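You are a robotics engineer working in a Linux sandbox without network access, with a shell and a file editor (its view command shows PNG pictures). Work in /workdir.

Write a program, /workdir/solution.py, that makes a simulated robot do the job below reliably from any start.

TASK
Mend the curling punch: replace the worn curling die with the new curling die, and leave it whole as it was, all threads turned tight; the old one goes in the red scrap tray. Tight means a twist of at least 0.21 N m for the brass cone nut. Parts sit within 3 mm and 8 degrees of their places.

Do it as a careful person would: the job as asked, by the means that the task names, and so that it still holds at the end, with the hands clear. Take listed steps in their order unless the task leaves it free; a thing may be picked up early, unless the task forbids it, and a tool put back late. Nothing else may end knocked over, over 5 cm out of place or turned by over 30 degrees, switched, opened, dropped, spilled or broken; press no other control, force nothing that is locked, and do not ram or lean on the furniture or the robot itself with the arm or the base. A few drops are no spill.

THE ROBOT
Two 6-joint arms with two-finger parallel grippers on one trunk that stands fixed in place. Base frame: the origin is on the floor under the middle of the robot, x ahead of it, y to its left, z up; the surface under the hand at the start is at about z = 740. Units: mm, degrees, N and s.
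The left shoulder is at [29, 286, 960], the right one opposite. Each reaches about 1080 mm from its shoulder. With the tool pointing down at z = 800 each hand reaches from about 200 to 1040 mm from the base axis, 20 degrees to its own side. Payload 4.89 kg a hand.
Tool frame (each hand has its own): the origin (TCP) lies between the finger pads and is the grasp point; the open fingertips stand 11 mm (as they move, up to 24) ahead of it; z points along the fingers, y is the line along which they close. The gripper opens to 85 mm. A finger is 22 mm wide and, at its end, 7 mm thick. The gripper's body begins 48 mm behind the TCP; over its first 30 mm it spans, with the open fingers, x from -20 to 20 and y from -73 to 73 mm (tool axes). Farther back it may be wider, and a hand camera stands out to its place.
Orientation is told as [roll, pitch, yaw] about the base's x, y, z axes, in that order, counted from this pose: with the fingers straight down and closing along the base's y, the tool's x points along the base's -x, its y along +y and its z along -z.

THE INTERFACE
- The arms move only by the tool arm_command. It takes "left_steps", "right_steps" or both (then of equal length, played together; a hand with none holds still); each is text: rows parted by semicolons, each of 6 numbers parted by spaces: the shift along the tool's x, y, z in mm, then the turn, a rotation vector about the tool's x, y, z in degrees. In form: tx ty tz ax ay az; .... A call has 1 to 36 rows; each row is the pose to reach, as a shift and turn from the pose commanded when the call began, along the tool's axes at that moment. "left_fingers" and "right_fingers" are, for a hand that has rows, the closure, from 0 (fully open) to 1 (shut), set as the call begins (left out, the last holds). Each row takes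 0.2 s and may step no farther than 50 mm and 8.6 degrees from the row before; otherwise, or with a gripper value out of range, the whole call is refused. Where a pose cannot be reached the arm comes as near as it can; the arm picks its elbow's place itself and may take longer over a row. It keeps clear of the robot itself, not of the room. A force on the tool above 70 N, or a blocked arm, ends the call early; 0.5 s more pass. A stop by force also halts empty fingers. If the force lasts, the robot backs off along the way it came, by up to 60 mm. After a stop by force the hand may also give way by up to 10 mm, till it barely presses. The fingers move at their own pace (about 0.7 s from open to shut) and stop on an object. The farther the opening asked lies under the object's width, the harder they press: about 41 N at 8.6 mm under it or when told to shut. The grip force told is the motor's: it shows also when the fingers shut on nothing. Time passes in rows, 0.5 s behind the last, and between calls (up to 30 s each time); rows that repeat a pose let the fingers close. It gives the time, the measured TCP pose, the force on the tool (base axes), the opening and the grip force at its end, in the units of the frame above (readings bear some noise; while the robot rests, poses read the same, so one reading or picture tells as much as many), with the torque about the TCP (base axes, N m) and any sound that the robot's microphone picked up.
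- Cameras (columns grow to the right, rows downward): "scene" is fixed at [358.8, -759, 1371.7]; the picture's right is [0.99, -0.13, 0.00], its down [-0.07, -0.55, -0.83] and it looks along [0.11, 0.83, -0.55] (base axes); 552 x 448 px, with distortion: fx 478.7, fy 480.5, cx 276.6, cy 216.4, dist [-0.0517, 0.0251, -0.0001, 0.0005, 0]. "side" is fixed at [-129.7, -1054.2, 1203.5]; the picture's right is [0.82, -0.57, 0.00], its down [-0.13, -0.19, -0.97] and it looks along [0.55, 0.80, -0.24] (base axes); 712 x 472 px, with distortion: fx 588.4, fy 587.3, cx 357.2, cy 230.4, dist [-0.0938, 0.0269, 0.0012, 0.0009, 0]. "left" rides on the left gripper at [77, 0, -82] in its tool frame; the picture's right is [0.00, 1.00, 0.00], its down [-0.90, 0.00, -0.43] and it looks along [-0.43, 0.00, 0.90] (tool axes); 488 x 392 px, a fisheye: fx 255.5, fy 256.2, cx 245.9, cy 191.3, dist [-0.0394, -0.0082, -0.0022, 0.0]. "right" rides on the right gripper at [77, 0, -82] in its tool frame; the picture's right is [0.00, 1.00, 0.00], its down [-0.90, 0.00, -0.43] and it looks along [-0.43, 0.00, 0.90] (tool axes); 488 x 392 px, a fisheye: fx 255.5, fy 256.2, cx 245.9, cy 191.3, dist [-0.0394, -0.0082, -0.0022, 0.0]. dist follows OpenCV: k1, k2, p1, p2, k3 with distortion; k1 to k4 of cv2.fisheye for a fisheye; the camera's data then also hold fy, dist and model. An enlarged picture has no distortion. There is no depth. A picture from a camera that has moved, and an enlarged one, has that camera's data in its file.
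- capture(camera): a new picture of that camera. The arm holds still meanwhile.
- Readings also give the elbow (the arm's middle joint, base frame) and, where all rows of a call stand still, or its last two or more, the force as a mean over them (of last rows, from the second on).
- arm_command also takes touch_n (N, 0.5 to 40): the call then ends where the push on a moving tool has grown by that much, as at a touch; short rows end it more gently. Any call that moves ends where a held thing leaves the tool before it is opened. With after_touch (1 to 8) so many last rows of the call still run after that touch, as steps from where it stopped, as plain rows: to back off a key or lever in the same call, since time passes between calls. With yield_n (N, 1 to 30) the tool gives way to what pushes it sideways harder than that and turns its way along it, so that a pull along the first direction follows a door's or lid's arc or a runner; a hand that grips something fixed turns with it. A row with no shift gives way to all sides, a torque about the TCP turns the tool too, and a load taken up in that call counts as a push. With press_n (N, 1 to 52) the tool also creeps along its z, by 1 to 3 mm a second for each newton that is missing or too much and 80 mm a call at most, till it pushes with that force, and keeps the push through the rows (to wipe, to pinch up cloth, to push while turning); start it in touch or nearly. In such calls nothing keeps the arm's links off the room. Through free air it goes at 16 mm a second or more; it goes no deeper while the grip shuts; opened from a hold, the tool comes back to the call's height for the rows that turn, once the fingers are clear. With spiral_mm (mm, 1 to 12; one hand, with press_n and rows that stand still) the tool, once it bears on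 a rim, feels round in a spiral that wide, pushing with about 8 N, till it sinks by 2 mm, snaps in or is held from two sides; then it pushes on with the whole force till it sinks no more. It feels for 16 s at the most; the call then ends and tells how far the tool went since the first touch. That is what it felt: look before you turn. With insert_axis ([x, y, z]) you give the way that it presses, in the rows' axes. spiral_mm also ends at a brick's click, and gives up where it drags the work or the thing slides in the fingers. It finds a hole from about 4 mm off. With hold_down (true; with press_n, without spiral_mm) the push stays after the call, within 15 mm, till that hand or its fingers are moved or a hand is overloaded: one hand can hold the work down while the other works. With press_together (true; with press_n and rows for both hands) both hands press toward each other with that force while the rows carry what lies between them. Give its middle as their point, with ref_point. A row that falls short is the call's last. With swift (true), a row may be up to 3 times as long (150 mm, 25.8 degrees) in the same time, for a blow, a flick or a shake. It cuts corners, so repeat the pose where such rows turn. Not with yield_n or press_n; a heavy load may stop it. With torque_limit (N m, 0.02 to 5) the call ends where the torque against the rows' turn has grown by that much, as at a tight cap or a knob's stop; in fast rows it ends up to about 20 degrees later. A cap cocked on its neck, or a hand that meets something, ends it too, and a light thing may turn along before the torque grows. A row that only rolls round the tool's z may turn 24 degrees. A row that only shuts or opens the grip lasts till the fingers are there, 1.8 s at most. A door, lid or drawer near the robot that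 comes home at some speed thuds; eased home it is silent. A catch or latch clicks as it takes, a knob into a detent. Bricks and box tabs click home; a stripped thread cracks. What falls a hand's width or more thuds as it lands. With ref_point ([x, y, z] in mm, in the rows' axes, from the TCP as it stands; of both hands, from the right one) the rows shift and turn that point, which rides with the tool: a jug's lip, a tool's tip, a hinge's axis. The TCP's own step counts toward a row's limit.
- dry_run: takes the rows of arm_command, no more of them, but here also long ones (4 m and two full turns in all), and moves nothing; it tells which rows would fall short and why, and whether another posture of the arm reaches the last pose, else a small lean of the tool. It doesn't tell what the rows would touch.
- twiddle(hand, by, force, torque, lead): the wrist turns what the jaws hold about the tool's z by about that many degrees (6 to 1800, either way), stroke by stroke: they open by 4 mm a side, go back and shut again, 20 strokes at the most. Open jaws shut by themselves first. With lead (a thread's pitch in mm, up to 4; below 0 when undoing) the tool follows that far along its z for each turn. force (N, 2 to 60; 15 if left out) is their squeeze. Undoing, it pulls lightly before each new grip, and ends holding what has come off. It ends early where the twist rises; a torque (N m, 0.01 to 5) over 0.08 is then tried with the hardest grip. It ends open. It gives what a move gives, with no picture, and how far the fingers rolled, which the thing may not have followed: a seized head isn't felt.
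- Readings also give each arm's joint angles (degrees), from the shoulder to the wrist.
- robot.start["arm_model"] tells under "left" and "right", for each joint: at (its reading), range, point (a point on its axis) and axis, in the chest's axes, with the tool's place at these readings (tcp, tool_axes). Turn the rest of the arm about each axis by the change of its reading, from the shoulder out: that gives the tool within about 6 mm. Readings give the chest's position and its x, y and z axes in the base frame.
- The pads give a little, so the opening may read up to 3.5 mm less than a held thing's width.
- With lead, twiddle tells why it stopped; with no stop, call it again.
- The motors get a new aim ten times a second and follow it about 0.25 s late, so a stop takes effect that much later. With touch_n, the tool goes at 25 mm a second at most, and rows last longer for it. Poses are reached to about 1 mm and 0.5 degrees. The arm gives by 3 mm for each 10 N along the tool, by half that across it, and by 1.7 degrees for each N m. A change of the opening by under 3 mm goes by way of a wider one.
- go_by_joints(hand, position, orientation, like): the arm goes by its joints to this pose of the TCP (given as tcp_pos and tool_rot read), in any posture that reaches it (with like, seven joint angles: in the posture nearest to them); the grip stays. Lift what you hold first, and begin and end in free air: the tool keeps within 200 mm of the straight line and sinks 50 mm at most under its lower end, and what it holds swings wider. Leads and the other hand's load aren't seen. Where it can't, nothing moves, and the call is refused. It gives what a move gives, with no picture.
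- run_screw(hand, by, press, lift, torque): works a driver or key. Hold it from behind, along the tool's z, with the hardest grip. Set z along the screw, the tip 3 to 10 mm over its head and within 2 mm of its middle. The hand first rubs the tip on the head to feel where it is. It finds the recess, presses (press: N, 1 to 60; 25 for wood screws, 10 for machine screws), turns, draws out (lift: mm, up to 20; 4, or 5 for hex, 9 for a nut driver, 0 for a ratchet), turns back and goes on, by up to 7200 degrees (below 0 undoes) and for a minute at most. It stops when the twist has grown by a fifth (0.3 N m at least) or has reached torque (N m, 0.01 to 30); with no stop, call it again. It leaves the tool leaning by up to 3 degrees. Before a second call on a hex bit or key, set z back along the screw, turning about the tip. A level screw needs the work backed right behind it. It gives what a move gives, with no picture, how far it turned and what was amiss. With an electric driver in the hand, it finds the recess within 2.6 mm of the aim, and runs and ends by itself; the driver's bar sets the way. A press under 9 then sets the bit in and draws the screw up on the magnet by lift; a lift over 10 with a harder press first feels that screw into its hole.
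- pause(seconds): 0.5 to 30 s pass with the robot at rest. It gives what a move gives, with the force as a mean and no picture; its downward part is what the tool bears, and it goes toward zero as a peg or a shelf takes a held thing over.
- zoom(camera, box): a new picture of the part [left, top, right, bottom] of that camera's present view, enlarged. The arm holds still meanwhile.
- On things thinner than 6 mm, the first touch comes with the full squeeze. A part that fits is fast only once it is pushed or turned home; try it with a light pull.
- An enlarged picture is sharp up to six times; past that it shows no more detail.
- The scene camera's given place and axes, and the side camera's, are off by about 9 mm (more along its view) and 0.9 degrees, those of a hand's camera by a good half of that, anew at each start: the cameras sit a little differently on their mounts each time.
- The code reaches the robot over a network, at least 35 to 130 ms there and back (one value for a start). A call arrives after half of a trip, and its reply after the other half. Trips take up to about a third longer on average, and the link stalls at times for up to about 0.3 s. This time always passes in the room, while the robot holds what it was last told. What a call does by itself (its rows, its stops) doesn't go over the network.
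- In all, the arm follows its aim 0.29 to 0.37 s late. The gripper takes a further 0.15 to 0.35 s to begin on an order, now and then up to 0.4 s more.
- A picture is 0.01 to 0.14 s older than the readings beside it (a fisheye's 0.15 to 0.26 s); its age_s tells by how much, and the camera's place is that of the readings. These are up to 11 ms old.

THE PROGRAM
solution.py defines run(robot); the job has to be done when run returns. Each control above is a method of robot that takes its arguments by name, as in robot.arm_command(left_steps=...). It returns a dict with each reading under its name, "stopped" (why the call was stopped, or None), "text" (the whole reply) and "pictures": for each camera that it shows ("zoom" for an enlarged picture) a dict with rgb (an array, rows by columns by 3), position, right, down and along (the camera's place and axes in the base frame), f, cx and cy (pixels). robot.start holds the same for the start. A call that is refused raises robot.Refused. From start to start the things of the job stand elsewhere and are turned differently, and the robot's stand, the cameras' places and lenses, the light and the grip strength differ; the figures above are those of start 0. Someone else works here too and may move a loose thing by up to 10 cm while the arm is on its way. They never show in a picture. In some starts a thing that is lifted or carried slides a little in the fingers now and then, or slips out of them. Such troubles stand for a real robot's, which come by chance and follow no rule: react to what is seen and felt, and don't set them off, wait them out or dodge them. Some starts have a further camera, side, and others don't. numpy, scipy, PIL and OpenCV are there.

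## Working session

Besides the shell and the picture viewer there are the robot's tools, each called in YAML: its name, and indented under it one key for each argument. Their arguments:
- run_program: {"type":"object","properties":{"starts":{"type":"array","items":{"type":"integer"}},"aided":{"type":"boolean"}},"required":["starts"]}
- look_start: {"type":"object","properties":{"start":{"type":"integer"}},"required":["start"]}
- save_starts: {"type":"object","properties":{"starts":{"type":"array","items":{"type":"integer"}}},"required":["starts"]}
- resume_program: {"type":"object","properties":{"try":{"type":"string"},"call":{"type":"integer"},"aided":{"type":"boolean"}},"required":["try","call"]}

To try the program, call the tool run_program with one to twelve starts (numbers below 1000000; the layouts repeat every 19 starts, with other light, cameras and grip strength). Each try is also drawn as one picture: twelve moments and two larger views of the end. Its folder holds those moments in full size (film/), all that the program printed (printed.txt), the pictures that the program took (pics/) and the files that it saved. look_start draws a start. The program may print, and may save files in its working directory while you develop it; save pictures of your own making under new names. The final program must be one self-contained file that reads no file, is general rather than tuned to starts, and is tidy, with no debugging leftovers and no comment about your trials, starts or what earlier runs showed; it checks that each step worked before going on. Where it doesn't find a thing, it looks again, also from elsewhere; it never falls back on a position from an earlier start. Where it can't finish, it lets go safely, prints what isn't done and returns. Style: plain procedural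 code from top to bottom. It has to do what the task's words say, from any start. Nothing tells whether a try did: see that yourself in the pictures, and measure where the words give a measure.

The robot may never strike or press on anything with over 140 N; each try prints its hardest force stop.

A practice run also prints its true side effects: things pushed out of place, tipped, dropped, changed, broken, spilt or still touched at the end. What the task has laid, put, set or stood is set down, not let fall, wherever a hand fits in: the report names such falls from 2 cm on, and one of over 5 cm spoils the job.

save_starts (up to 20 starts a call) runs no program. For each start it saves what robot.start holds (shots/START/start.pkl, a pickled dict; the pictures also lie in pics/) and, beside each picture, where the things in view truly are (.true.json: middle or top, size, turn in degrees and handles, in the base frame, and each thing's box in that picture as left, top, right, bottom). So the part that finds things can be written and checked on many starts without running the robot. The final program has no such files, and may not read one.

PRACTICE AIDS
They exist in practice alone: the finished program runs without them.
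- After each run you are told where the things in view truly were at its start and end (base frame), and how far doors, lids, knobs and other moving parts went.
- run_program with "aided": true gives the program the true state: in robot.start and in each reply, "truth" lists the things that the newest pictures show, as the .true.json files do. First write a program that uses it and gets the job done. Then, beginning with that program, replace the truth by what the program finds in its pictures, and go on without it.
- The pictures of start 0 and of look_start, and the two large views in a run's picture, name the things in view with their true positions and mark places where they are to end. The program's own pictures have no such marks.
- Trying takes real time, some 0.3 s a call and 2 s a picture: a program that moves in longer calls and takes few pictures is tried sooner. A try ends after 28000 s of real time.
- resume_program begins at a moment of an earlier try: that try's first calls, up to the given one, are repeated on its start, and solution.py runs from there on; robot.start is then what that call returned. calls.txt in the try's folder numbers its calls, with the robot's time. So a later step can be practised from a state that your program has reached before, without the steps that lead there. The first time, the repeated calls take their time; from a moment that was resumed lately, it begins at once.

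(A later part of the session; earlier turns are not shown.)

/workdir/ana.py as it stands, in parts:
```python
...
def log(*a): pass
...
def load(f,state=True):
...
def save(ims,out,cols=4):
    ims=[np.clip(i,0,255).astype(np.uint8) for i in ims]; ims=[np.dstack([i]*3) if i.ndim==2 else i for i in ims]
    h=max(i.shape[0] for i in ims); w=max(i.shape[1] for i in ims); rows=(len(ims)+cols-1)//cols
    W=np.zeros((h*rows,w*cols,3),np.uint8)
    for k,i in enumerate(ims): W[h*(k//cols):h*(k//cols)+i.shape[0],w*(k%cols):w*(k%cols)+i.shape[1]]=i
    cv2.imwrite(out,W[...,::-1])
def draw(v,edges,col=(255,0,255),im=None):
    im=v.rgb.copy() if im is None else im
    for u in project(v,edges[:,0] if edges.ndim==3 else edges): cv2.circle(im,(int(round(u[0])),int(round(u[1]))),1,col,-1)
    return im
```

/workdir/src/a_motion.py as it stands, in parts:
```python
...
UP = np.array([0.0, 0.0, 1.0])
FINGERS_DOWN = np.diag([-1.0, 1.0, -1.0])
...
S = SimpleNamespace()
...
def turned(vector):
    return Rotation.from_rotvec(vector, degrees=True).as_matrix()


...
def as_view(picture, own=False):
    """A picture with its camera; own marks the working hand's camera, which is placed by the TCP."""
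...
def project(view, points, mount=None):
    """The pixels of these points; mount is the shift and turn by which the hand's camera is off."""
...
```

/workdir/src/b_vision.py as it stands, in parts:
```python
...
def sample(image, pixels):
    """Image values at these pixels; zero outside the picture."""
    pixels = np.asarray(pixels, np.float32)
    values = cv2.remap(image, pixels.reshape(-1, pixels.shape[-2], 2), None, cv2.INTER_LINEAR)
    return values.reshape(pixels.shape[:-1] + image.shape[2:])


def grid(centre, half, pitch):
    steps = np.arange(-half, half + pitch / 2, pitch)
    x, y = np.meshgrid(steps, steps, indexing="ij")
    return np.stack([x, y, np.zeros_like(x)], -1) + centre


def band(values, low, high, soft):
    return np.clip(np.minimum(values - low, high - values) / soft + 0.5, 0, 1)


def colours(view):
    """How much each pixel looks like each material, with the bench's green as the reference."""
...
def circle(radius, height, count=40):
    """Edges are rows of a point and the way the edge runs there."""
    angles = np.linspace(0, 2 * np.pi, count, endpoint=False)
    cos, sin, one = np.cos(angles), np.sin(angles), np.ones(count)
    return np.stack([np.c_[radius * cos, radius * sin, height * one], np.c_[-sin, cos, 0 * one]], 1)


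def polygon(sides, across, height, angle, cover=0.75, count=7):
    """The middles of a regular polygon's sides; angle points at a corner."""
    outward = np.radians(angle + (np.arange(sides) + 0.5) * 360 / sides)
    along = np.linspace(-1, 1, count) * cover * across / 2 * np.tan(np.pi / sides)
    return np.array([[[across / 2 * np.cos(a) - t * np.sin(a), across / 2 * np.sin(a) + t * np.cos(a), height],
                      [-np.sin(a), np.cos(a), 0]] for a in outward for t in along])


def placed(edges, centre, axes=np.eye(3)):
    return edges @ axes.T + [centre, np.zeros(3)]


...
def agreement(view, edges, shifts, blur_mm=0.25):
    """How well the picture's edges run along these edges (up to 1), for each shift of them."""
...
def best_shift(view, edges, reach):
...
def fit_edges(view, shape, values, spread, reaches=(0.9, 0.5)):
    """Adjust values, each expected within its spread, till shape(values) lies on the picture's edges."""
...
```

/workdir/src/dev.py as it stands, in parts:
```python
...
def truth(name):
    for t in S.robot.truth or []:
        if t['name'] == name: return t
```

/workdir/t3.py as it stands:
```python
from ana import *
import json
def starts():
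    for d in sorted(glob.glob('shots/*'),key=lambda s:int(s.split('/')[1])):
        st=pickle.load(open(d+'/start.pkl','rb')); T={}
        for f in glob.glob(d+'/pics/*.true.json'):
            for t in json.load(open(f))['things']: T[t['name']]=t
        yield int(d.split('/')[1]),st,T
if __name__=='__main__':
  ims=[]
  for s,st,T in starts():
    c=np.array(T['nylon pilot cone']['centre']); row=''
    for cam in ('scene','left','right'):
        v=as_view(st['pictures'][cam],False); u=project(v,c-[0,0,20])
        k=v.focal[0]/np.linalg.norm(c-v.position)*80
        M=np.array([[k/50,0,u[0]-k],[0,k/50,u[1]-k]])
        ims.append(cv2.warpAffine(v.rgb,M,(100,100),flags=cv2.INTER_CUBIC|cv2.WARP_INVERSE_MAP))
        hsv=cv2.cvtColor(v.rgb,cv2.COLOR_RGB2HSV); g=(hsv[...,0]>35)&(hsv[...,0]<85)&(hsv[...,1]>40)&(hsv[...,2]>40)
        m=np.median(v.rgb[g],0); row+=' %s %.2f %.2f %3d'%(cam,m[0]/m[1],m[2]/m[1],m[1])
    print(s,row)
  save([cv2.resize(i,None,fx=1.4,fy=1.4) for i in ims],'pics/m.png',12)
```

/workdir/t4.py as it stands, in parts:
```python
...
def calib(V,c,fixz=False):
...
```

```bash
cd /workdir; cat > src/c_shapes.py <<'E'


# ---------------------------------------------------------------- the things of the job

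STUD_TIP = 128.5
HEX_HOLE = 18.8
TRAY_FLOOR = 4.0


def make_part(name, colour, radius, height, seat, hold, opening, rings):
    """seat: height of its top over the bench when on the punch; hold: of the TCP over its top."""
    return SimpleNamespace(name=name, colour=colour, radius=radius, height=height, seat=seat, hold=hold,
                           opening=opening, bore=rings[0][0], face=rings[1][0], hexed="die" in name,
                           rings=np.concatenate([circle(*ring) for ring in rings["die" in name:]]))


DIE_RINGS = [(10.9, 0), (22.5, 0), (26.3, 0), (28.9, 0)]
NUT = make_part("brass cone nut", "brass", 15.5, 18, 130, 10, 50, [(5.8, 0), (11.05, 0), (4.4, -1.4), (15.4, -3.5)])
CONE = make_part("pilot cone", "cream", 22, 34, 112, -7, 62, [(7.15, 0), (17.85, 0), (6.3, -0.9), (19.1, -1.2)])
WORN = make_part("worn die", "brown", 29, 16, 78, 8, 76, DIE_RINGS)
NEW = make_part("new die", "steel", 29, 16, 78, 8, 76, DIE_RINGS)


def at_height(place, height):
    return np.array([place[0], place[1], S.table + height])


def apart(first, second):
    return np.linalg.norm(np.asarray(first)[..., :2] - np.asarray(second)[..., :2], axis=-1)


def seen_from_above(view, points):
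    """The materials at these points; 'seen' tells which are not hidden by the hand or its load."""
    pixels, local = project(view, points), (points - view.position) @ view.axes
    seen = sample(np.ones(view.rgb.shape[:2], np.float32), pixels) > 0.99
    seen &= local[..., 1] < (-0.04 if S.held else 0.12) * local[..., 2]
    return dict({name: sample(image, pixels) * seen for name, image in colours(view).items()}, seen=seen)


def mean_over(image, mask):
    return cv2.filter2D(image.astype(np.float32), -1, (mask / mask.sum()).astype(np.float32),
                        borderType=cv2.BORDER_CONSTANT)


def peaks(points, scores, least, spacing):
    """The best few places, best first."""
    found, scores = [], scores.copy()
    while len(found) < 4 and scores.max() > least:
        found.append(points[np.unravel_index(scores.argmax(), scores.shape)])
        scores[apart(points, found[-1]) < spacing] = 0
    return found


def punch_likeness(view, feet):
    """For each place on the bench: does the view show brass over cream over brown over steel there?"""
    facing = np.arctan2(*np.moveaxis((view.position - feet)[..., 1::-1], -1, 0))
    layers = {"brass": [(9, 130), (14, 124)], "cream": [(19.5, 106), (21, 90)],
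              "brown": [(27, 78), (29, 71)], "steel": [(33, 8), (20, 25)]}
    score = 1.0
    for colour, rings in layers.items():
        points = [feet + np.stack([radius * np.cos(facing + turn), radius * np.sin(facing + turn),
                                   0 * facing + height], -1) for radius, height in rings for turn in (-0.8, 0, 0.8)]
        found = np.mean([sample(colours(view)[colour], project(view, p)) for p in points], 0)
        score = score * (found + (0.4 if colour == "steel" else 0.01))
    return score


def punch_guesses(views, around, reach):
    feet = grid(at_height(around, 0), reach, 4)
    scores = [ndimage.gaussian_filter(ndimage.maximum_filter(punch_likeness(view, feet), 5), 2) for view in views]
    return peaks(feet, np.sum(scores, 0), 0.03, 50)


def find_stud(view, guess, reach):
    """The stud's tip, a grey disc in the middle of the brass nut; None if it does not show."""
    points = grid(guess, reach + 11, 0.25)
    logs = np.log(sample(view.rgb.astype(np.float32), project(view, points)) + 4)
    yellow = band(logs[..., 1] - logs[..., 2], 0.2, 9, 0.15) * band(logs[..., 0] - logs[..., 1], -0.05, 0.45, 0.1)
    radii = apart(grid(np.zeros(3), 10, 0.25), np.zeros(3))
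    found = peaks(points, mean_over(yellow, (radii > 4) & (radii < 10)) - mean_over(yellow, radii < 2.6), 0.6, 99)
    if not found:
        return None
    shift, score = best_shift(view, placed(circle(3, 0), found[0]), 0.8)
    fine = fit_edges(view, lambda v: placed(circle(3, 0), found[0] + [*v, 0]), shift[:2], 1.0)
    return found[0] + [*fine, 0] if score > 0.6 else None


def find_tray(view, around):
    """The tray's middle and yaw; None if too little of it shows."""
    points = grid(at_height(around, 11), 330, 2)
    looks, offsets = seen_from_above(view, points), grid(np.zeros(3), 90, 2)
    best = (0.3, None)
    for yaw in range(0, 90, 3):
        size = np.abs(offsets @ turned(yaw * UP)).max(-1)
        scores = (mean_over(looks["red"] - looks["green"], size < 52)
                  - 0.5 * mean_over(looks["red"], (size > 53) & (size < 63)))
        if scores.max() > best[0]:
            best = scores.max(), SimpleNamespace(place=peaks(points, scores, 0, 999)[0], yaw=yaw)
    return best[1]


def part_guesses(view, part, around):
    """Places where the view shows a patch of the part's colour and size on the bench or in the tray."""
    points = grid(at_height(around, part.height), 360, 2)
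    looks, radii = seen_from_above(view, points), apart(grid(np.zeros(3), part.radius + 18, 2), np.zeros(3))
    ring = (radii > part.radius + 6) & (radii < part.radius + 18)
    scores = (mean_over(looks[part.colour], (radii > part.bore) & (radii < part.face))
              * mean_over(looks["green"] + looks["red"] + 0.1, ring)
              * (1 - 0.5 * mean_over(looks[part.colour], radii < part.bore - 2)))
    return peaks(points, scores * (apart(points, S.stud) > 30 + part.radius), 0.12, 30)


def outline(part, spin):
    return np.concatenate([part.rings, polygon(6, HEX_HOLE, 0, spin, count=12)]) if part.hexed else part.rings


def hex_spin(view, top, axes=np.eye(3)):
    return max(range(0, 60, 2), key=lambda spin: agreement(
        view, placed(polygon(6, HEX_HOLE, 0, spin), top, axes), np.zeros(3), 0.4)[0])


def face_colour(view, part, top, axes=np.eye(3)):
    face = placed(circle((part.bore + part.face) / 2, 0), top, axes)[:, 0]
    return sample(colours(view)[part.colour], project(view, face)).mean()


def fit_upright(view, part, guess, reach):
    """The middle of an upright part's top, the turn of its hole, and how well they match the view."""
    top = guess + best_shift(view, placed(part.rings, guess), reach)[0]
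    values = fit_edges(view, lambda v: placed(outline(part, v[2]), top + [*v[:2], 0]),
                       [0, 0, hex_spin(view, top) if part.hexed else 0], [1, 1, 3])
    top, spin = top + [*values[:2], 0], values[2]
    match = agreement(view, placed(outline(part, spin), top), np.zeros(3))[0]
    return SimpleNamespace(top=top, spin=spin, match=match * (face_colour(view, part, top) > 0.3))


def fit_held(view, part, expected):
    """The same for the part in the fingers, in the tool's frame and with its tilt."""
    place, axes = view.tool
    offsets = grid(np.zeros(3), 9.6, 0.8).reshape(-1, 3)[:, [0, 2, 1]] + [0, 0, 3]

    def pose(values):
        return place + axes @ values[:3], axes @ turned([*values[3:5], 0]) @ FINGERS_DOWN

    tries = [(agreement(view, placed(part.rings, *pose([*expected, 0, tilt])), offsets @ axes.T, 0.45), tilt)
             for tilt in range(-21, 22, 3)]
    scores, tilt = max(tries, key=lambda t: t[0].max() - 0.002 * abs(t[1]))
    values = [*(expected + offsets[scores.argmax()]), 0, tilt]
    values = fit_edges(view, lambda v: placed(outline(part, v[5]), *pose(v)),
                       values + [hex_spin(view, *pose(values)) if part.hexed else 0], [1.5, 0.7, 1.5, 0.5, 3, 3])
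    match = agreement(view, placed(outline(part, values[5]), *pose(values)), np.zeros(3))[0]
    return SimpleNamespace(top=values[:3], axes=axes.T @ pose(values)[1], spin=values[5], match=match)


def map_bench(view):
    """Where the bench is bare, and how high the things on it may be (the leaflet leans back)."""
    points = grid(at_height(S.stud, 0), 380, 4)
    looks = seen_from_above(view, points)
    bare = looks["green"] > 0.3
    pale = (looks["steel"] + looks["cream"] > 0.4) & (apart(points, S.stud) > 66)
    heights = np.where(pale, np.minimum(20 + 2.4 * 4 * ndimage.distance_transform_edt(~bare), 270), 24)
    heights[bare | ~looks["seen"]] = 0
    heights[apart(points, S.stud) < 31] = STUD_TIP + 2
    return SimpleNamespace(points=points, heights=heights, room=4 * ndimage.distance_transform_edt(bare))
E
cat > t7.py <<'E'
from ana import *
from t3 import starts
import time
for s,st,T in starts():
    c=np.array(T['nylon pilot cone']['centre']); V=[as_view(p) for p in st['pictures'].values()]
    t=time.time(); g=punch_guesses(V,[600,0],500); 
    feet=grid(at_height(c,0),40,4)
    print(s,c[:2],[(x[:2]-c[:2]).round().tolist() for x in g],{k:round(float(punch_likeness(v,feet).max()),2) for k,v in zip(st['pictures'],V)},'%.1fs'%(time.time()-t))
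E
python3 t7.py
```

```text
0 [485. -90.] [[-1.0, 2.0], [155.0, 354.0], [39.0, 262.0], [23.0, 46.0]] {'scene': 1.11, 'right': 0.93, 'left': 1.21, 'side': 0.88} 1.4s
1 [385. -90.] [[-5.0, 6.0], [-21.0, 54.0], [107.0, 366.0], [163.0, 370.0]] {'scene': 0.81, 'right': 0.33, 'left': 0.42, 'side': 1.03} 1.2s
2 [385.  60.] [[7.0, -12.0], [143.0, 388.0], [91.0, 388.0], [-17.0, 32.0]] {'scene': 1.19, 'right': 0.35, 'left': 0.67, 'side': 1.09} 1.9s
3 [435. -40.] [[-3.0, 0.0], [165.0, 348.0], [-27.0, -44.0], [81.0, 380.0]] {'scene': 1.21, 'right': 0.71, 'left': 0.96, 'side': 0.85} 1.9s
4 [668. -18.] [[0.0, -2.0], [48.0, 14.0], [308.0, 186.0], [284.0, 110.0]] {'scene': 1.18, 'right': 0.54, 'left': 0.87, 'side': 0.46} 1.9s
5 [435. 110.] [[1.0, 2.0], [5.0, -50.0], [285.0, 354.0], [153.0, 378.0]] {'scene': 1.05, 'right': 0.4, 'left': 0.97, 'side': 0.91} 1.9s
6 [385. 110.] [[7.0, 30.0], [-9.0, -18.0], [75.0, 310.0], [51.0, 266.0]] {'scene': 1.26, 'right': 0.68, 'left': 0.76, 'side': 0.81} 1.9s
7 [385.  10.] [[-5.0, 6.0], [91.0, 290.0], [171.0, 382.0], [227.0, 374.0]] {'scene': 1.24, 'right': 0.91, 'left': 0.76, 'side': 1.13} 1.9s
8 [435.  60.] [[1.0, 4.0], [81.0, 308.0], [145.0, 308.0], [181.0, 344.0]] {'scene': 1.24, 'right': 0.21, 'left': 0.66, 'side': 0.78} 1.9s
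9 [535.  60.] [[-7.0, -8.0], [37.0, -32.0], [85.0, 380.0], [145.0, 336.0]] {'scene': 0.94, 'right': 0.45, 'left': 0.99, 'side': 0.81} 1.9s
10 [385. -90.] [[7.0, -6.0], [23.0, -54.0], [175.0, 374.0], [263.0, 310.0]] {'scene': 0.78, 'right': 0.62, 'left': 0.78, 'side': 1.21} 1.9s
11 [485. 110.] [[11.0, -18.0], [-13.0, 26.0], [171.0, 366.0], [215.0, 390.0]] {'scene': 1.16, 'right': 1.0, 'left': 0.46, 'side': 0.78} 1.9s
12 [485. -90.] [[3.0, -2.0], [127.0, 310.0], [119.0, 362.0], [75.0, 386.0]] {'scene': 0.93, 'right': 0.9, 'left': 1.03, 'side': 0.86} 1.9s
13 [385.  10.] [[3.0, -2.0], [19.0, -50.0], [131.0, 366.0], [115.0, 310.0]] {'scene': 1.17, 'right': 0.01, 'left': 0.48, 'side': 1.18} 1.9s
14 [535. 110.] [[1.0, 6.0], [169.0, 346.0], [-43.0, 30.0], [173.0, 294.0]] {'scene': 0.9, 'right': 0.43, 'left': 1.25, 'side': 1.05} 1.9s
15 [385.  60.] [[-1.0, -4.0], [-17.0, 44.0], [43.0, -28.0], [95.0, 332.0]] {'scene': 1.33, 'right': 0.85, 'left': 1.15, 'side': 0.79} 1.9s
16 [385. -40.] [[-1.0, -4.0], [15.0, 44.0], [-37.0, -40.0], [139.0, 312.0]] {'scene': 1.25, 'right': 1.11, 'left': 0.47, 'side': 1.02} 1.9s
17 [435.  10.] [[-3.0, -2.0], [49.0, 254.0], [117.0, 258.0], [33.0, 206.0]] {'scene': 1.09, 'right': 0.81, 'left': 0.52, 'side': 1.2} 1.9s
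18 [385.  10.] [[-1.0, 6.0], [15.0, -42.0], [183.0, 306.0], [135.0, 290.0]] {'scene': 1.1, 'right': 0.29, 'left': 0.0, 'side': 0.97} 1.9s
```

```bash
cd /workdir; cat > t8.py <<'E'
from ana import *
from t4 import calib
import time
S.held=None; ims=[]
for s in (4,10,11,13):
    V=[load(f) for f in sorted(glob.glob(f'runs/012_start{s}/v*.pkl'))]
    T=V[0].truth; S.mount=np.zeros(6)
    c=np.array(T['brass cone nut']['centre'])+[0,0,7]
    print('punch',[(x-c)[:2] for x in punch_guesses([V[0]],c+[20,20,0],60)])
    S.stud=calib(V[1:8],c)
    t=time.time(); tr=find_tray(V[0],S.stud); print(' tray',tr,T['red scrap tray']['centre'],T['red scrap tray']['yaw']%90,time.time()-t)
    for v in (V[0],V[-2]):
        for p in (NEW,NUT,CONE,WORN): print('  ',p.name,[x[:2].round().tolist() for x in part_guesses(v,p,S.stud)])
    t=time.time(); print(' new',fit_upright(V[-1],NEW,np.array(T['new curling die']['centre'])+[5,-6,8],15),T['new curling die']['centre'],T['new curling die']['yaw']%60,time.time()-t)
    m=map_bench(V[0]); ims+= [cv2.resize(i,(382,382),interpolation=0) for i in (sample(V[0].rgb,project(V[0],m.points)),m.heights.astype(np.float32),m.room.astype(np.float32)*2)]
V=[load(f) for f in sorted(glob.glob('runs/003_start7/z_*.pkl'))[:8]]
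S.stud=calib(V,np.array([385,10,868.]),True)
N={'nut':(NUT,'brass cone nut'),'con':(CONE,'nylon pilot cone'),'new':(NEW,'new curling die'),'wor':(WORN,'worn curling die'),'tra':(WORN,'worn curling die')}
for f in sorted(glob.glob('runs/00[78]_start7/*.pkl')):
    b=os.path.basename(f)
    if b[:3] not in N or b=='tray_047.pkl': continue
    part,name=N[b[:3]]; v=load(f); top=np.array(v.truth[name]['centre'])+[0,0,part.height/2]; t=time.time()
    if 'hand' in b:
        r=fit_held(v,part,np.array([0,0,part.hold])); p,R=v.tool
        print(b,r.top,'true',R.T@(top-p),'axis',np.degrees(r.axes[:2,2]),v.truth[name]['tilt'],'spin %.1f match %.2f %.1fs'%(r.spin,r.match,time.time()-t))
        ims.append(cv2.resize(draw(v,placed(outline(part,r.spin),p+R@r.top,R@r.axes)),(382,382)))
    else:
        r=fit_upright(v,part,top+[3,-4,0],15); print(b,r,top,v.truth[name]['yaw']%60)
        ims.append(cv2.resize(draw(v,placed(outline(part,r.spin),r.top)),(382,382)))
save(ims[:12],'pics/m.png',6); save(ims[12:],'pics/m2.png',5)
E
python3 t8.py
```

```text
punch [array([0., 0.])]
mount [-0.48  1.47 -4.26 -0.03  0.04  0.06] stud [668.38 -17.99 868.6 ] res 0.13 r [3.02 3.02 3.02 2.98 3.02 3.   3.02] 0.9996962 0.989846959853535
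 tray namespace(place=array([ 624.38, -153.99,  751.  ]), yaw=27) [626.0, -151.0, 751.0] 27.0 0.7143261432647705
   new die [[864.0, 94.0], [710.0, -294.0], [616.0, 10.0], [830.0, -144.0]]
   brass cone nut [[710.0, 4.0]]
   pilot cone [[720.0, -20.0]]
   worn die [[608.0, -162.0], [592.0, -128.0], [656.0, -140.0], [638.0, -108.0]]
   new die [[872.0, 96.0], [942.0, -8.0], [830.0, -146.0], [900.0, 82.0]]
   brass cone nut []
   pilot cone []
   worn die [[678.0, -166.0], [652.0, -182.0], [670.0, -136.0], [700.0, -142.0]]
 new namespace(top=array([871.78,  95.23, 756.  ]), spin=np.float64(55.46392867302297), match=np.float64(0.992693274047436)) [872.0, 95.0, 748.0] 26.0 0.4106729030609131
punch [array([ 8., -4.])]
mount [  0.31  -0.89 -10.22   0.1    0.19   0.07] stud [385.14 -89.96 868.65] res 0.12 r [3.01 3.02 3.01 3.01 3.01 2.98 3.01] 1.0 0.9796431967588415
 tray namespace(place=array([ 375.14, -199.96,  751.  ]), yaw=0) [374.0, -198.0, 751.0] 0.0 0.6578338146209717
   new die [[351.0, 66.0], [549.0, -240.0], [367.0, 94.0], [331.0, 90.0]]
   brass cone nut [[429.0, -102.0], [427.0, -72.0]]
   pilot cone [[437.0, -88.0]]
   worn die [[353.0, -168.0], [345.0, -236.0], [413.0, -168.0], [405.0, -236.0]]
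   new die [[353.0, 66.0], [365.0, 96.0], [379.0, 50.0], [331.0, 90.0]]
   brass cone nut [[441.0, -190.0]]
   pilot cone [[413.0, -140.0], [409.0, -226.0], [383.0, -142.0]]
   worn die [[383.0, -208.0], [357.0, -238.0], [409.0, -238.0], [341.0, -212.0]]
 new namespace(top=array([352.62,  66.73, 756.  ]), spin=np.float64(37.4147917089143), match=np.float64(0.9922217954603608)) [352.0, 67.0, 748.0] 7.0 0.42153000831604004
punch [array([0., 0.])]
mount [ 1.4   1.4   0.94 -0.09 -0.25 -0.11] stud [484.87 110.12 868.25] res 0.18 r [3.06 3.03 3.04 3.01 3.07 3.07 3.02] 0.990019 0.9717512267617942
 tray namespace(place=array([500.87, -13.88, 751.  ]), yaw=18) [502.0, -11.0, 751.0] 17.0 0.709418535232544
   new die [[527.0, 196.0], [625.0, -22.0], [631.0, 362.0], [543.0, 224.0]]
   brass cone nut [[529.0, 122.0], [527.0, 92.0]]
   pilot cone []
   worn die [[463.0, 12.0], [521.0, 30.0], [485.0, -56.0], [469.0, -28.0]]
   new die [[527.0, 198.0], [521.0, 158.0], [553.0, 214.0], [499.0, 214.0]]
   brass cone nut [[505.0, 56.0], [529.0, 74.0], [487.0, 32.0], [473.0, 60.0]]
   pilot cone [[493.0, 58.0]]
   worn die [[543.0, -42.0], [523.0, -10.0], [525.0, 20.0], [513.0, -50.0]]
 new namespace(top=array([526.75, 197.48, 756.  ]), spin=np.float64(15.9889917097041), match=np.float64(0.9948987197597802)) [527.0, 197.0, 748.0] 46.0 0.40248942375183105
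punch [array([8., 4.])]
mount [-0.42  1.1  -8.23  0.25 -0.17 -0.05] stud [385.05  10.1  868.66] res 0.08 r [3.03 2.99 2.97 2.97 3.01 3.02 2.95] 0.9808648 0.9400200791929467
 tray None [317.0, -104.0, 751.0] 19.0 0.659090518951416
   new die [[261.0, 22.0], [527.0, -78.0], [287.0, 6.0], [245.0, -4.0]]
   brass cone nut [[429.0, -2.0]]
   pilot cone [[289.0, -150.0]]
   worn die [[335.0, -62.0], [285.0, -80.0], [357.0, -122.0], [299.0, -148.0]]
   new die [[261.0, 22.0], [283.0, 46.0], [283.0, 0.0], [235.0, 6.0]]
   brass cone nut []
   pilot cone []
   worn die [[327.0, -72.0], [323.0, -108.0], [327.0, -142.0], [287.0, -132.0]]
 new namespace(top=array([261.07,  22.68, 756.  ]), spin=np.float64(53.87175682585123), match=np.float64(0.9821943338324477)) [261.0, 23.0, 748.0] 24.0 0.4783897399902344
mount [-6.85 -1.5   7.28 -0.32 -0.12  0.15] stud [384.87  10.19 868.  ] res 0.31 r [3.03 3.   2.99 3.01 3.04 3.02 3.03 3.  ] 0.9997339 0.9746612452179051
cone_015.pkl namespace(top=array([384.21,   9.41, 852.  ]), spin=np.float64(0.0), match=np.float64(0.8023312791704333)) [385.  10. 852.] 30.0
conehand_021.pkl [-0.63  0.21 -6.31] true [-0.06  0.21 -7.4 ] axis [ 0.57 -0.09] 0 spin 0.0 match 0.48 0.5s
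conehand_024.pkl [-0.61  0.15 -6.36] true [ 0.37  0.51 -7.2 ] axis [1.03 0.25] 0 spin 0.0 match 0.70 0.5s
conetable_031.pkl namespace(top=array([299.83,  60.21, 774.  ]), spin=np.float64(0.0), match=np.float64(0.9184948126492948)) [300.  60. 774.] 31.0
new_062.pkl namespace(top=array([330.14, 179.01, 756.  ]), spin=np.float64(51.78595894082331), match=np.float64(0.9789674711402924)) [331. 179. 756.] 22.0
nut_011.pkl namespace(top=array([400.5, 111.2, 758. ]), spin=np.float64(0.0), match=np.float64(0.6697012502945242)) [401. 111. 758.] 30.0
nuthand_004.pkl [ 0.21  0.14 10.45] true [-0.12  0.12 10.5 ] axis [ 4.7  -0.01] 0 spin 0.0 match 0.54 0.5s
tray_053.pkl namespace(top=array([ 351.82, -114.62,  760.  ]), spin=np.float64(34.237710770795765), match=np.float64(0.8628674604154094)) [ 352. -115.  760.] 5.0
worn_035.pkl namespace(top=array([384.14,  10.46, 818.  ]), spin=np.float64(-0.3907216870135598), match=np.float64(0.765775378843825)) [385.  10. 818.] 30.0
wornhand_041.pkl [-0.18  0.17  7.08] true [-0.15  0.31  6.4 ] axis [ 0.45 -0.31] 0 spin 59.4 match 0.63 0.7s
wornhand_044.pkl [-0.48 -0.06  7.63] true [0.02 0.32 6.4 ] axis [ 1.01 -0.1 ] 1 spin 59.0 match 0.84 0.7s
conehand_039.pkl [ 1.54  0.23 -5.53] true [ 1.68  0.21 -6.61] axis [1.47 0.06] 1 spin 0.0 match 0.65 0.5s
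newhand_011.pkl [ 0.26 -0.01  7.23] true [ 0.29 -0.24  6.1 ] axis [ 0.33 -0.12] 0 spin 51.5 match 0.82 0.7s
newhand_015.pkl [0.21 0.11 7.17] true [0.82 0.03 5.9 ] axis [ 0.53 -0.16] 0 spin 51.3 match 0.84 0.7s
newhand_022.pkl [0.31 0.15 7.07] true [0.17 0.35 6.5 ] axis [ 0.07 -0.13] 0 spin 51.4 match 0.68 0.7s
newon_026.pkl namespace(top=array([384.58,  10.36, 818.  ]), spin=np.float64(-0.5748378162170676), match=np.float64(0.8276435275340291)) [385.  10. 818.] 30.0
nuthand_054.pkl [ 0.71 -0.1  11.21] true [ 0.71 -0.36 12.  ] axis [-2.19  0.06] 0 spin 0.0 match 0.54 0.5s
```

View /workdir/pics/m.png

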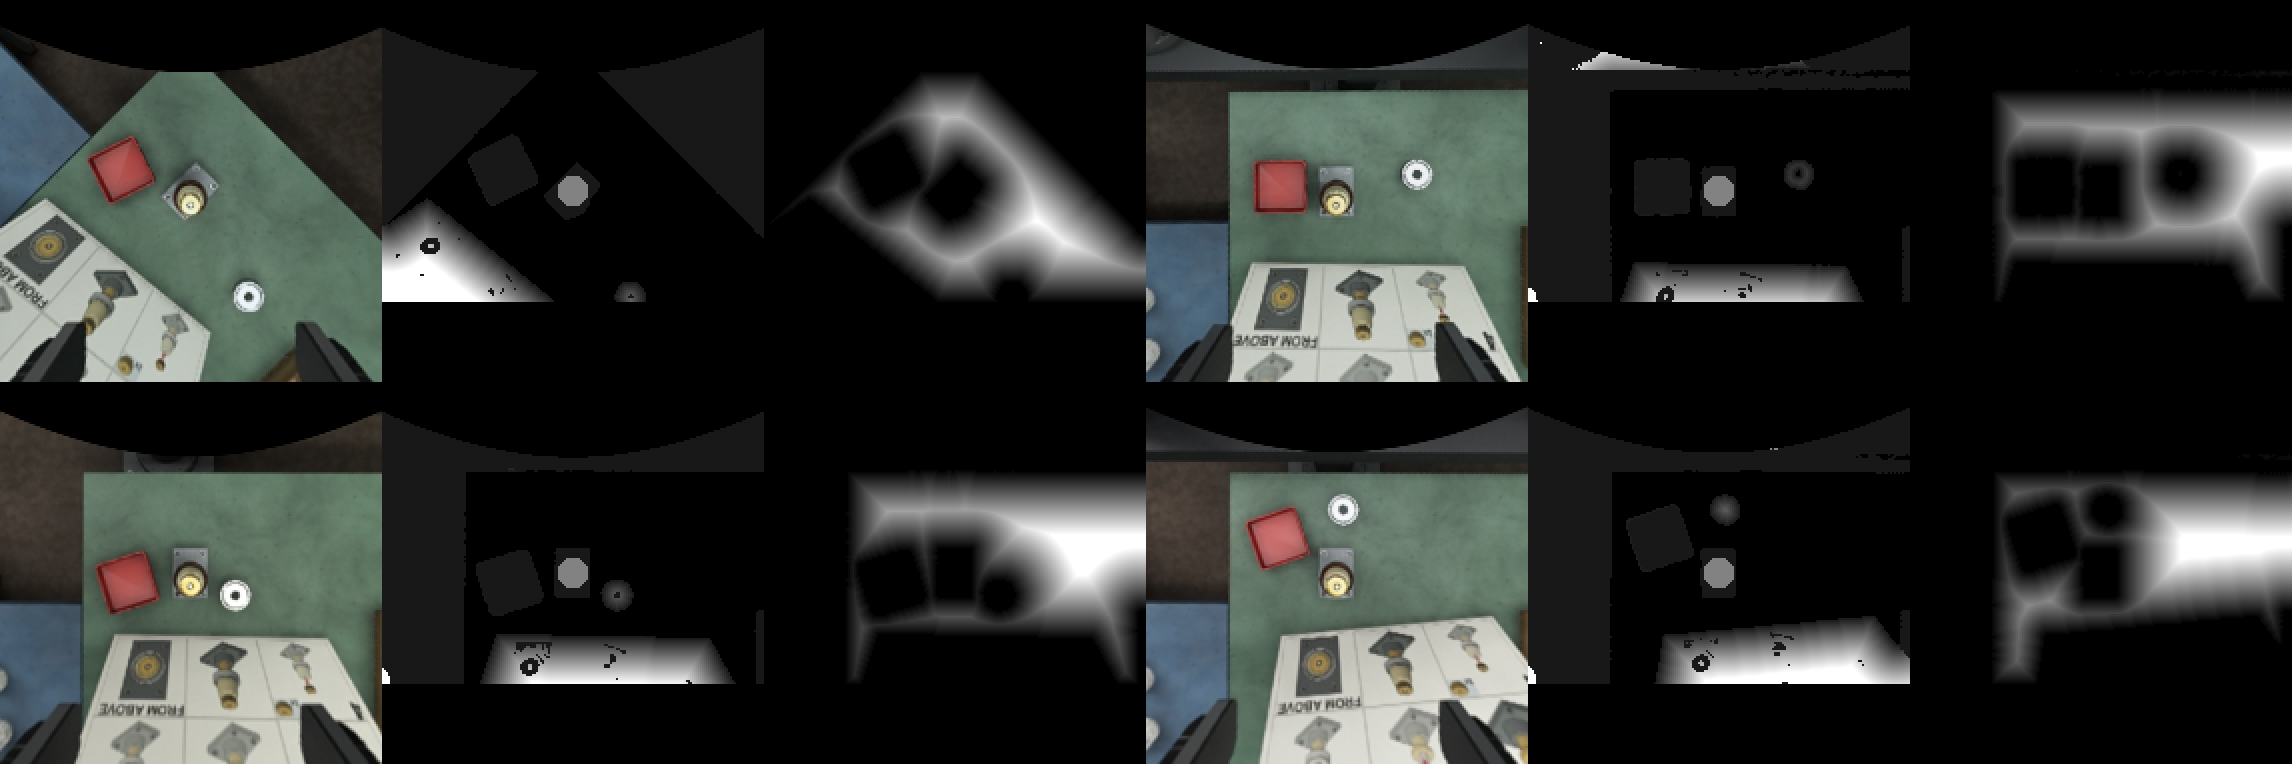

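View /workdir/pics/m2.png

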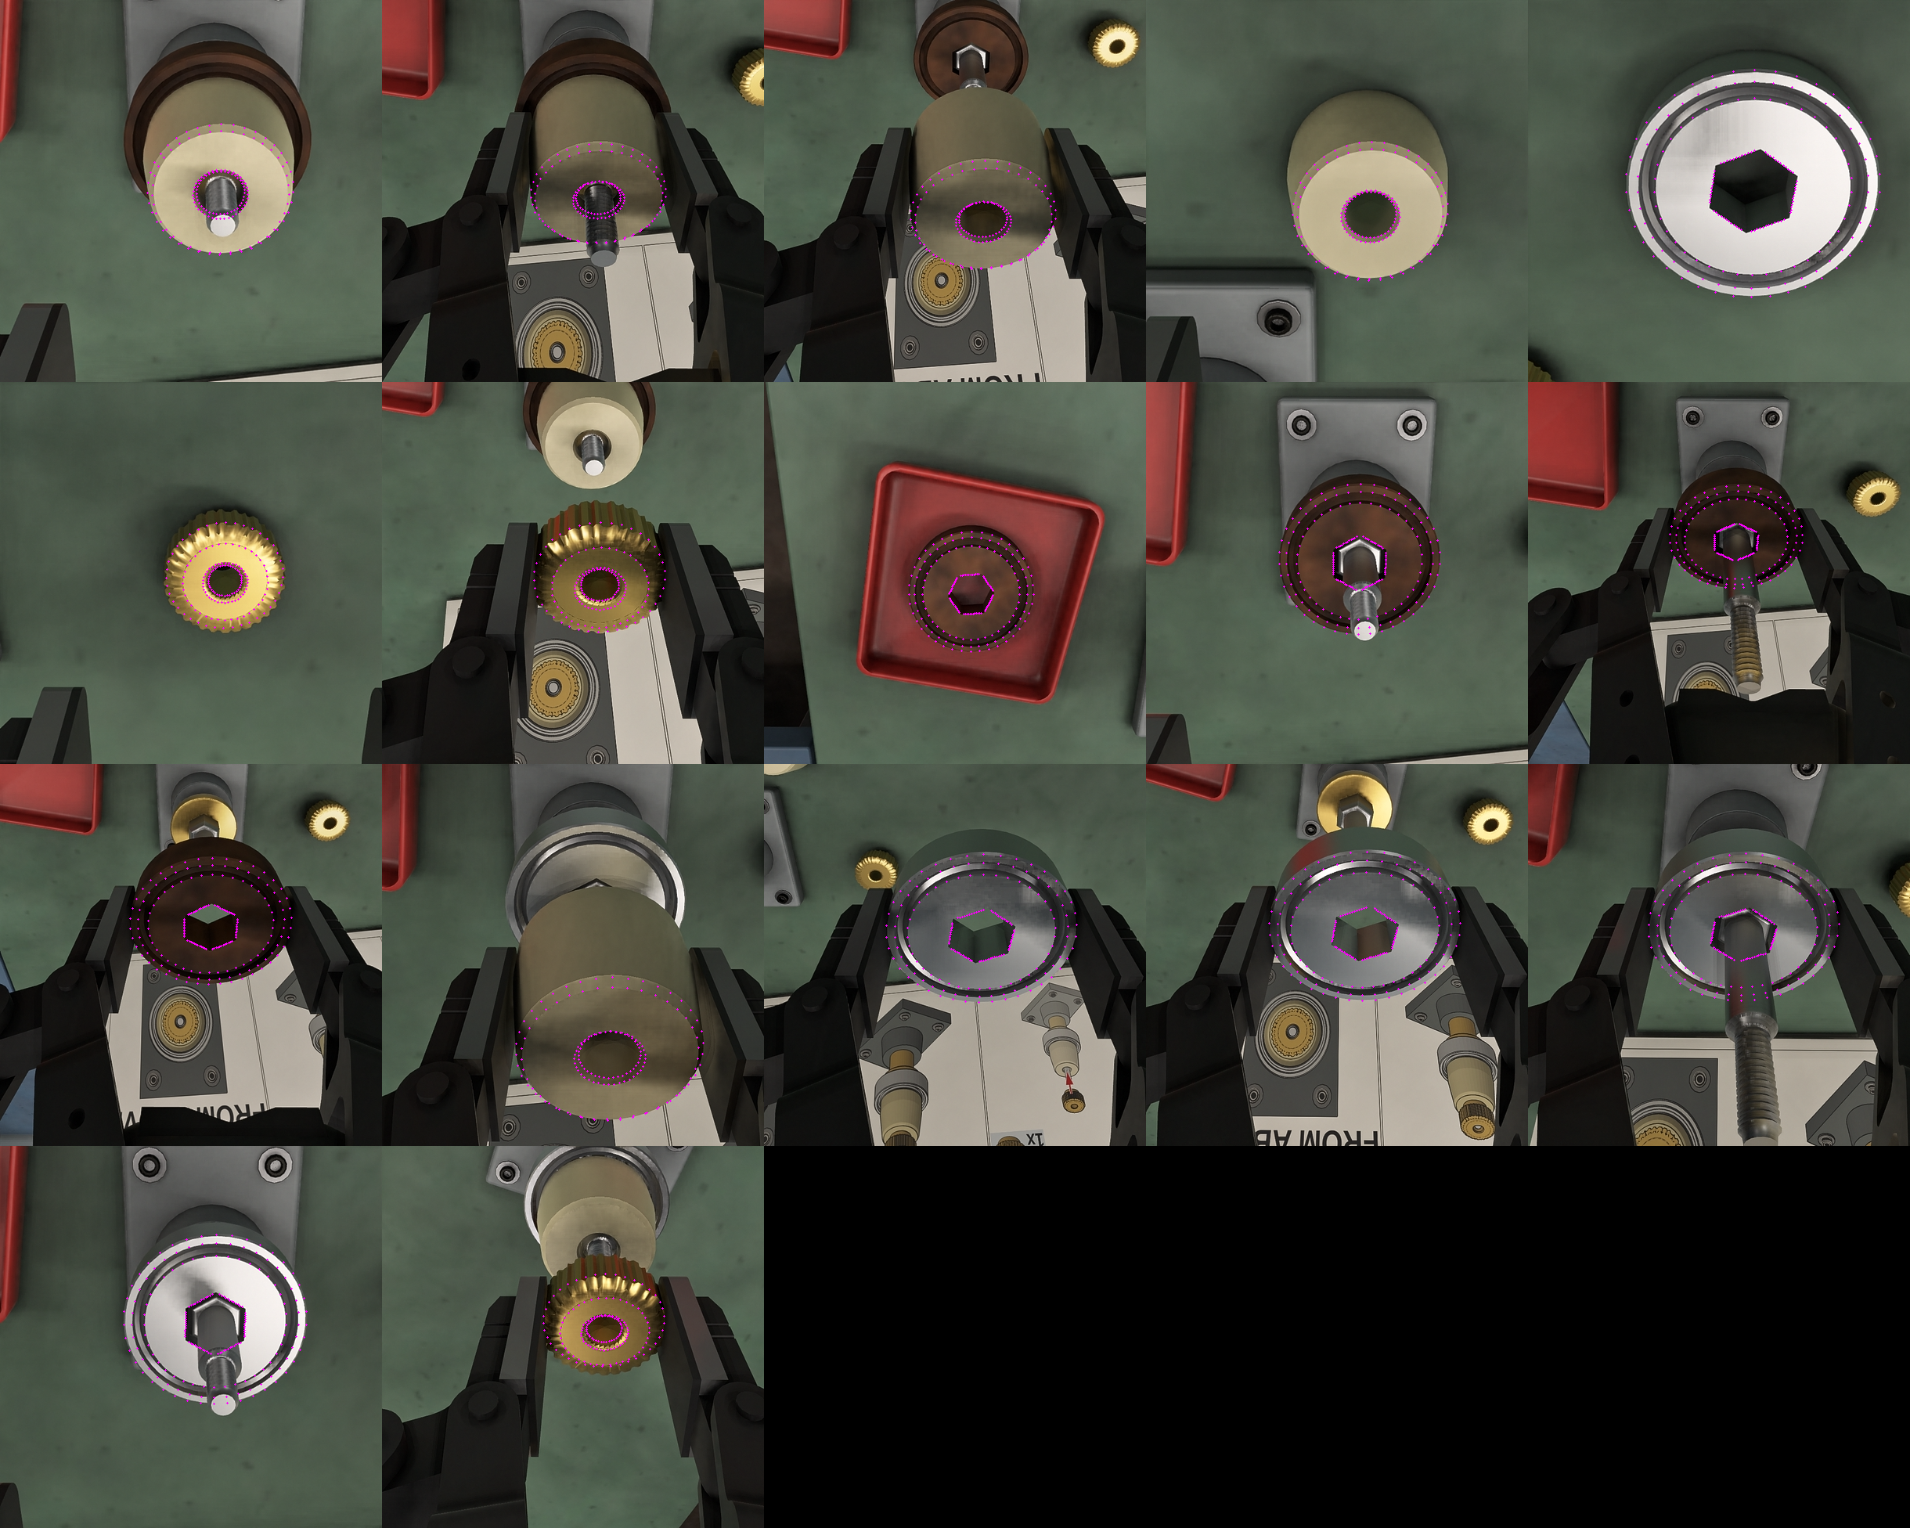

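```bash
cd /workdir; cat > t9.py <<'E'
from ana import *
from t3 import starts
def stats(view):
    logs = np.log(cv2.GaussianBlur(view.rgb.astype(np.float32), (0, 0), 0.7) + 4)
    red, blue, light = logs[..., 0] - logs[..., 1], logs[..., 2] - logs[..., 1], logs[..., 1]
    bench = (red < -0.1) & (red > -0.4) & (blue < -0.02) & (blue > -0.35) & (light > 3.7)
    return np.dstack([red - np.median(red[bench]) - 0.2, blue - np.median(blue[bench]) - 0.165, light-np.median(light[bench])])
def show(tag,v,pts):
    x=sample(stats(v),project(v,pts)).reshape(-1,3); print(tag,np.percentile(x,[5,50,95],axis=0).T.round(2).tolist())
for s in (4,10,11,13):
    v=load(sorted(glob.glob(f'runs/012_start{s}/v*.pkl'))[0]); t=v.truth['red scrap tray']
    show('tray %d'%s,v,grid(np.zeros(3),44,2)@turned(t['yaw']*UP).T+t['centre'])
for f in ('tray_053','worn_035','wornhand_044'):
    v=load(f'runs/007_start7/{f}.pkl'); show(f,v,placed(np.concatenate([circle(r,8) for r in (14,17,20)]),v.truth['worn curling die']['centre'])[:,0])
v=load(f'runs/007_start7/tray_053.pkl'); t=v.truth['red scrap tray']; show('tray',v,placed(np.concatenate([circle(r,0) for r in (38,41,44)]),t['centre'])[:,0])
for s,st,T in starts():
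    v=as_view(st['pictures']['scene']); t=T['red scrap tray']
    if s%3==0: show('scene tray %d'%s,v,grid(np.zeros(3),20,2)+t['centre'])
E
python3 t9.py
```

```text
tray 4 [[0.62, 0.72, 0.94], [-0.07, -0.05, -0.03], [-0.94, -0.36, -0.22]]
tray 10 [[0.59, 0.7, 0.91], [-0.08, -0.05, -0.04], [-0.84, -0.37, -0.27]]
tray 11 [[0.6, 0.71, 1.0], [-0.07, -0.03, -0.02], [-1.18, -0.42, -0.24]]
tray 13 [[0.51, 0.57, 1.09], [-0.1, -0.04, -0.03], [-1.14, -0.15, -0.04]]
tray_053 [[0.24, 0.31, 0.41], [-0.33, -0.26, -0.06], [-1.28, -0.52, -0.33]]
worn_035 [[-0.05, 0.29, 0.38], [-0.32, -0.21, 0.0], [-1.36, -0.6, 0.17]]
wornhand_044 [[0.25, 0.33, 0.5], [-0.65, -0.28, -0.18], [-1.95, -1.0, -0.72]]
tray [[0.54, 0.69, 1.23], [-0.12, -0.05, -0.03], [-1.45, -0.57, -0.34]]Traceback (most recent call last):
  File "/workdir/t9.py", line 18, in <module>
    if s%3==0: show('scene tray %d'%s,v,grid(np.zeros(3),20,2)+t['centre'])
                                                               ~^^^^^^^^^^
KeyError: 'centre'
```

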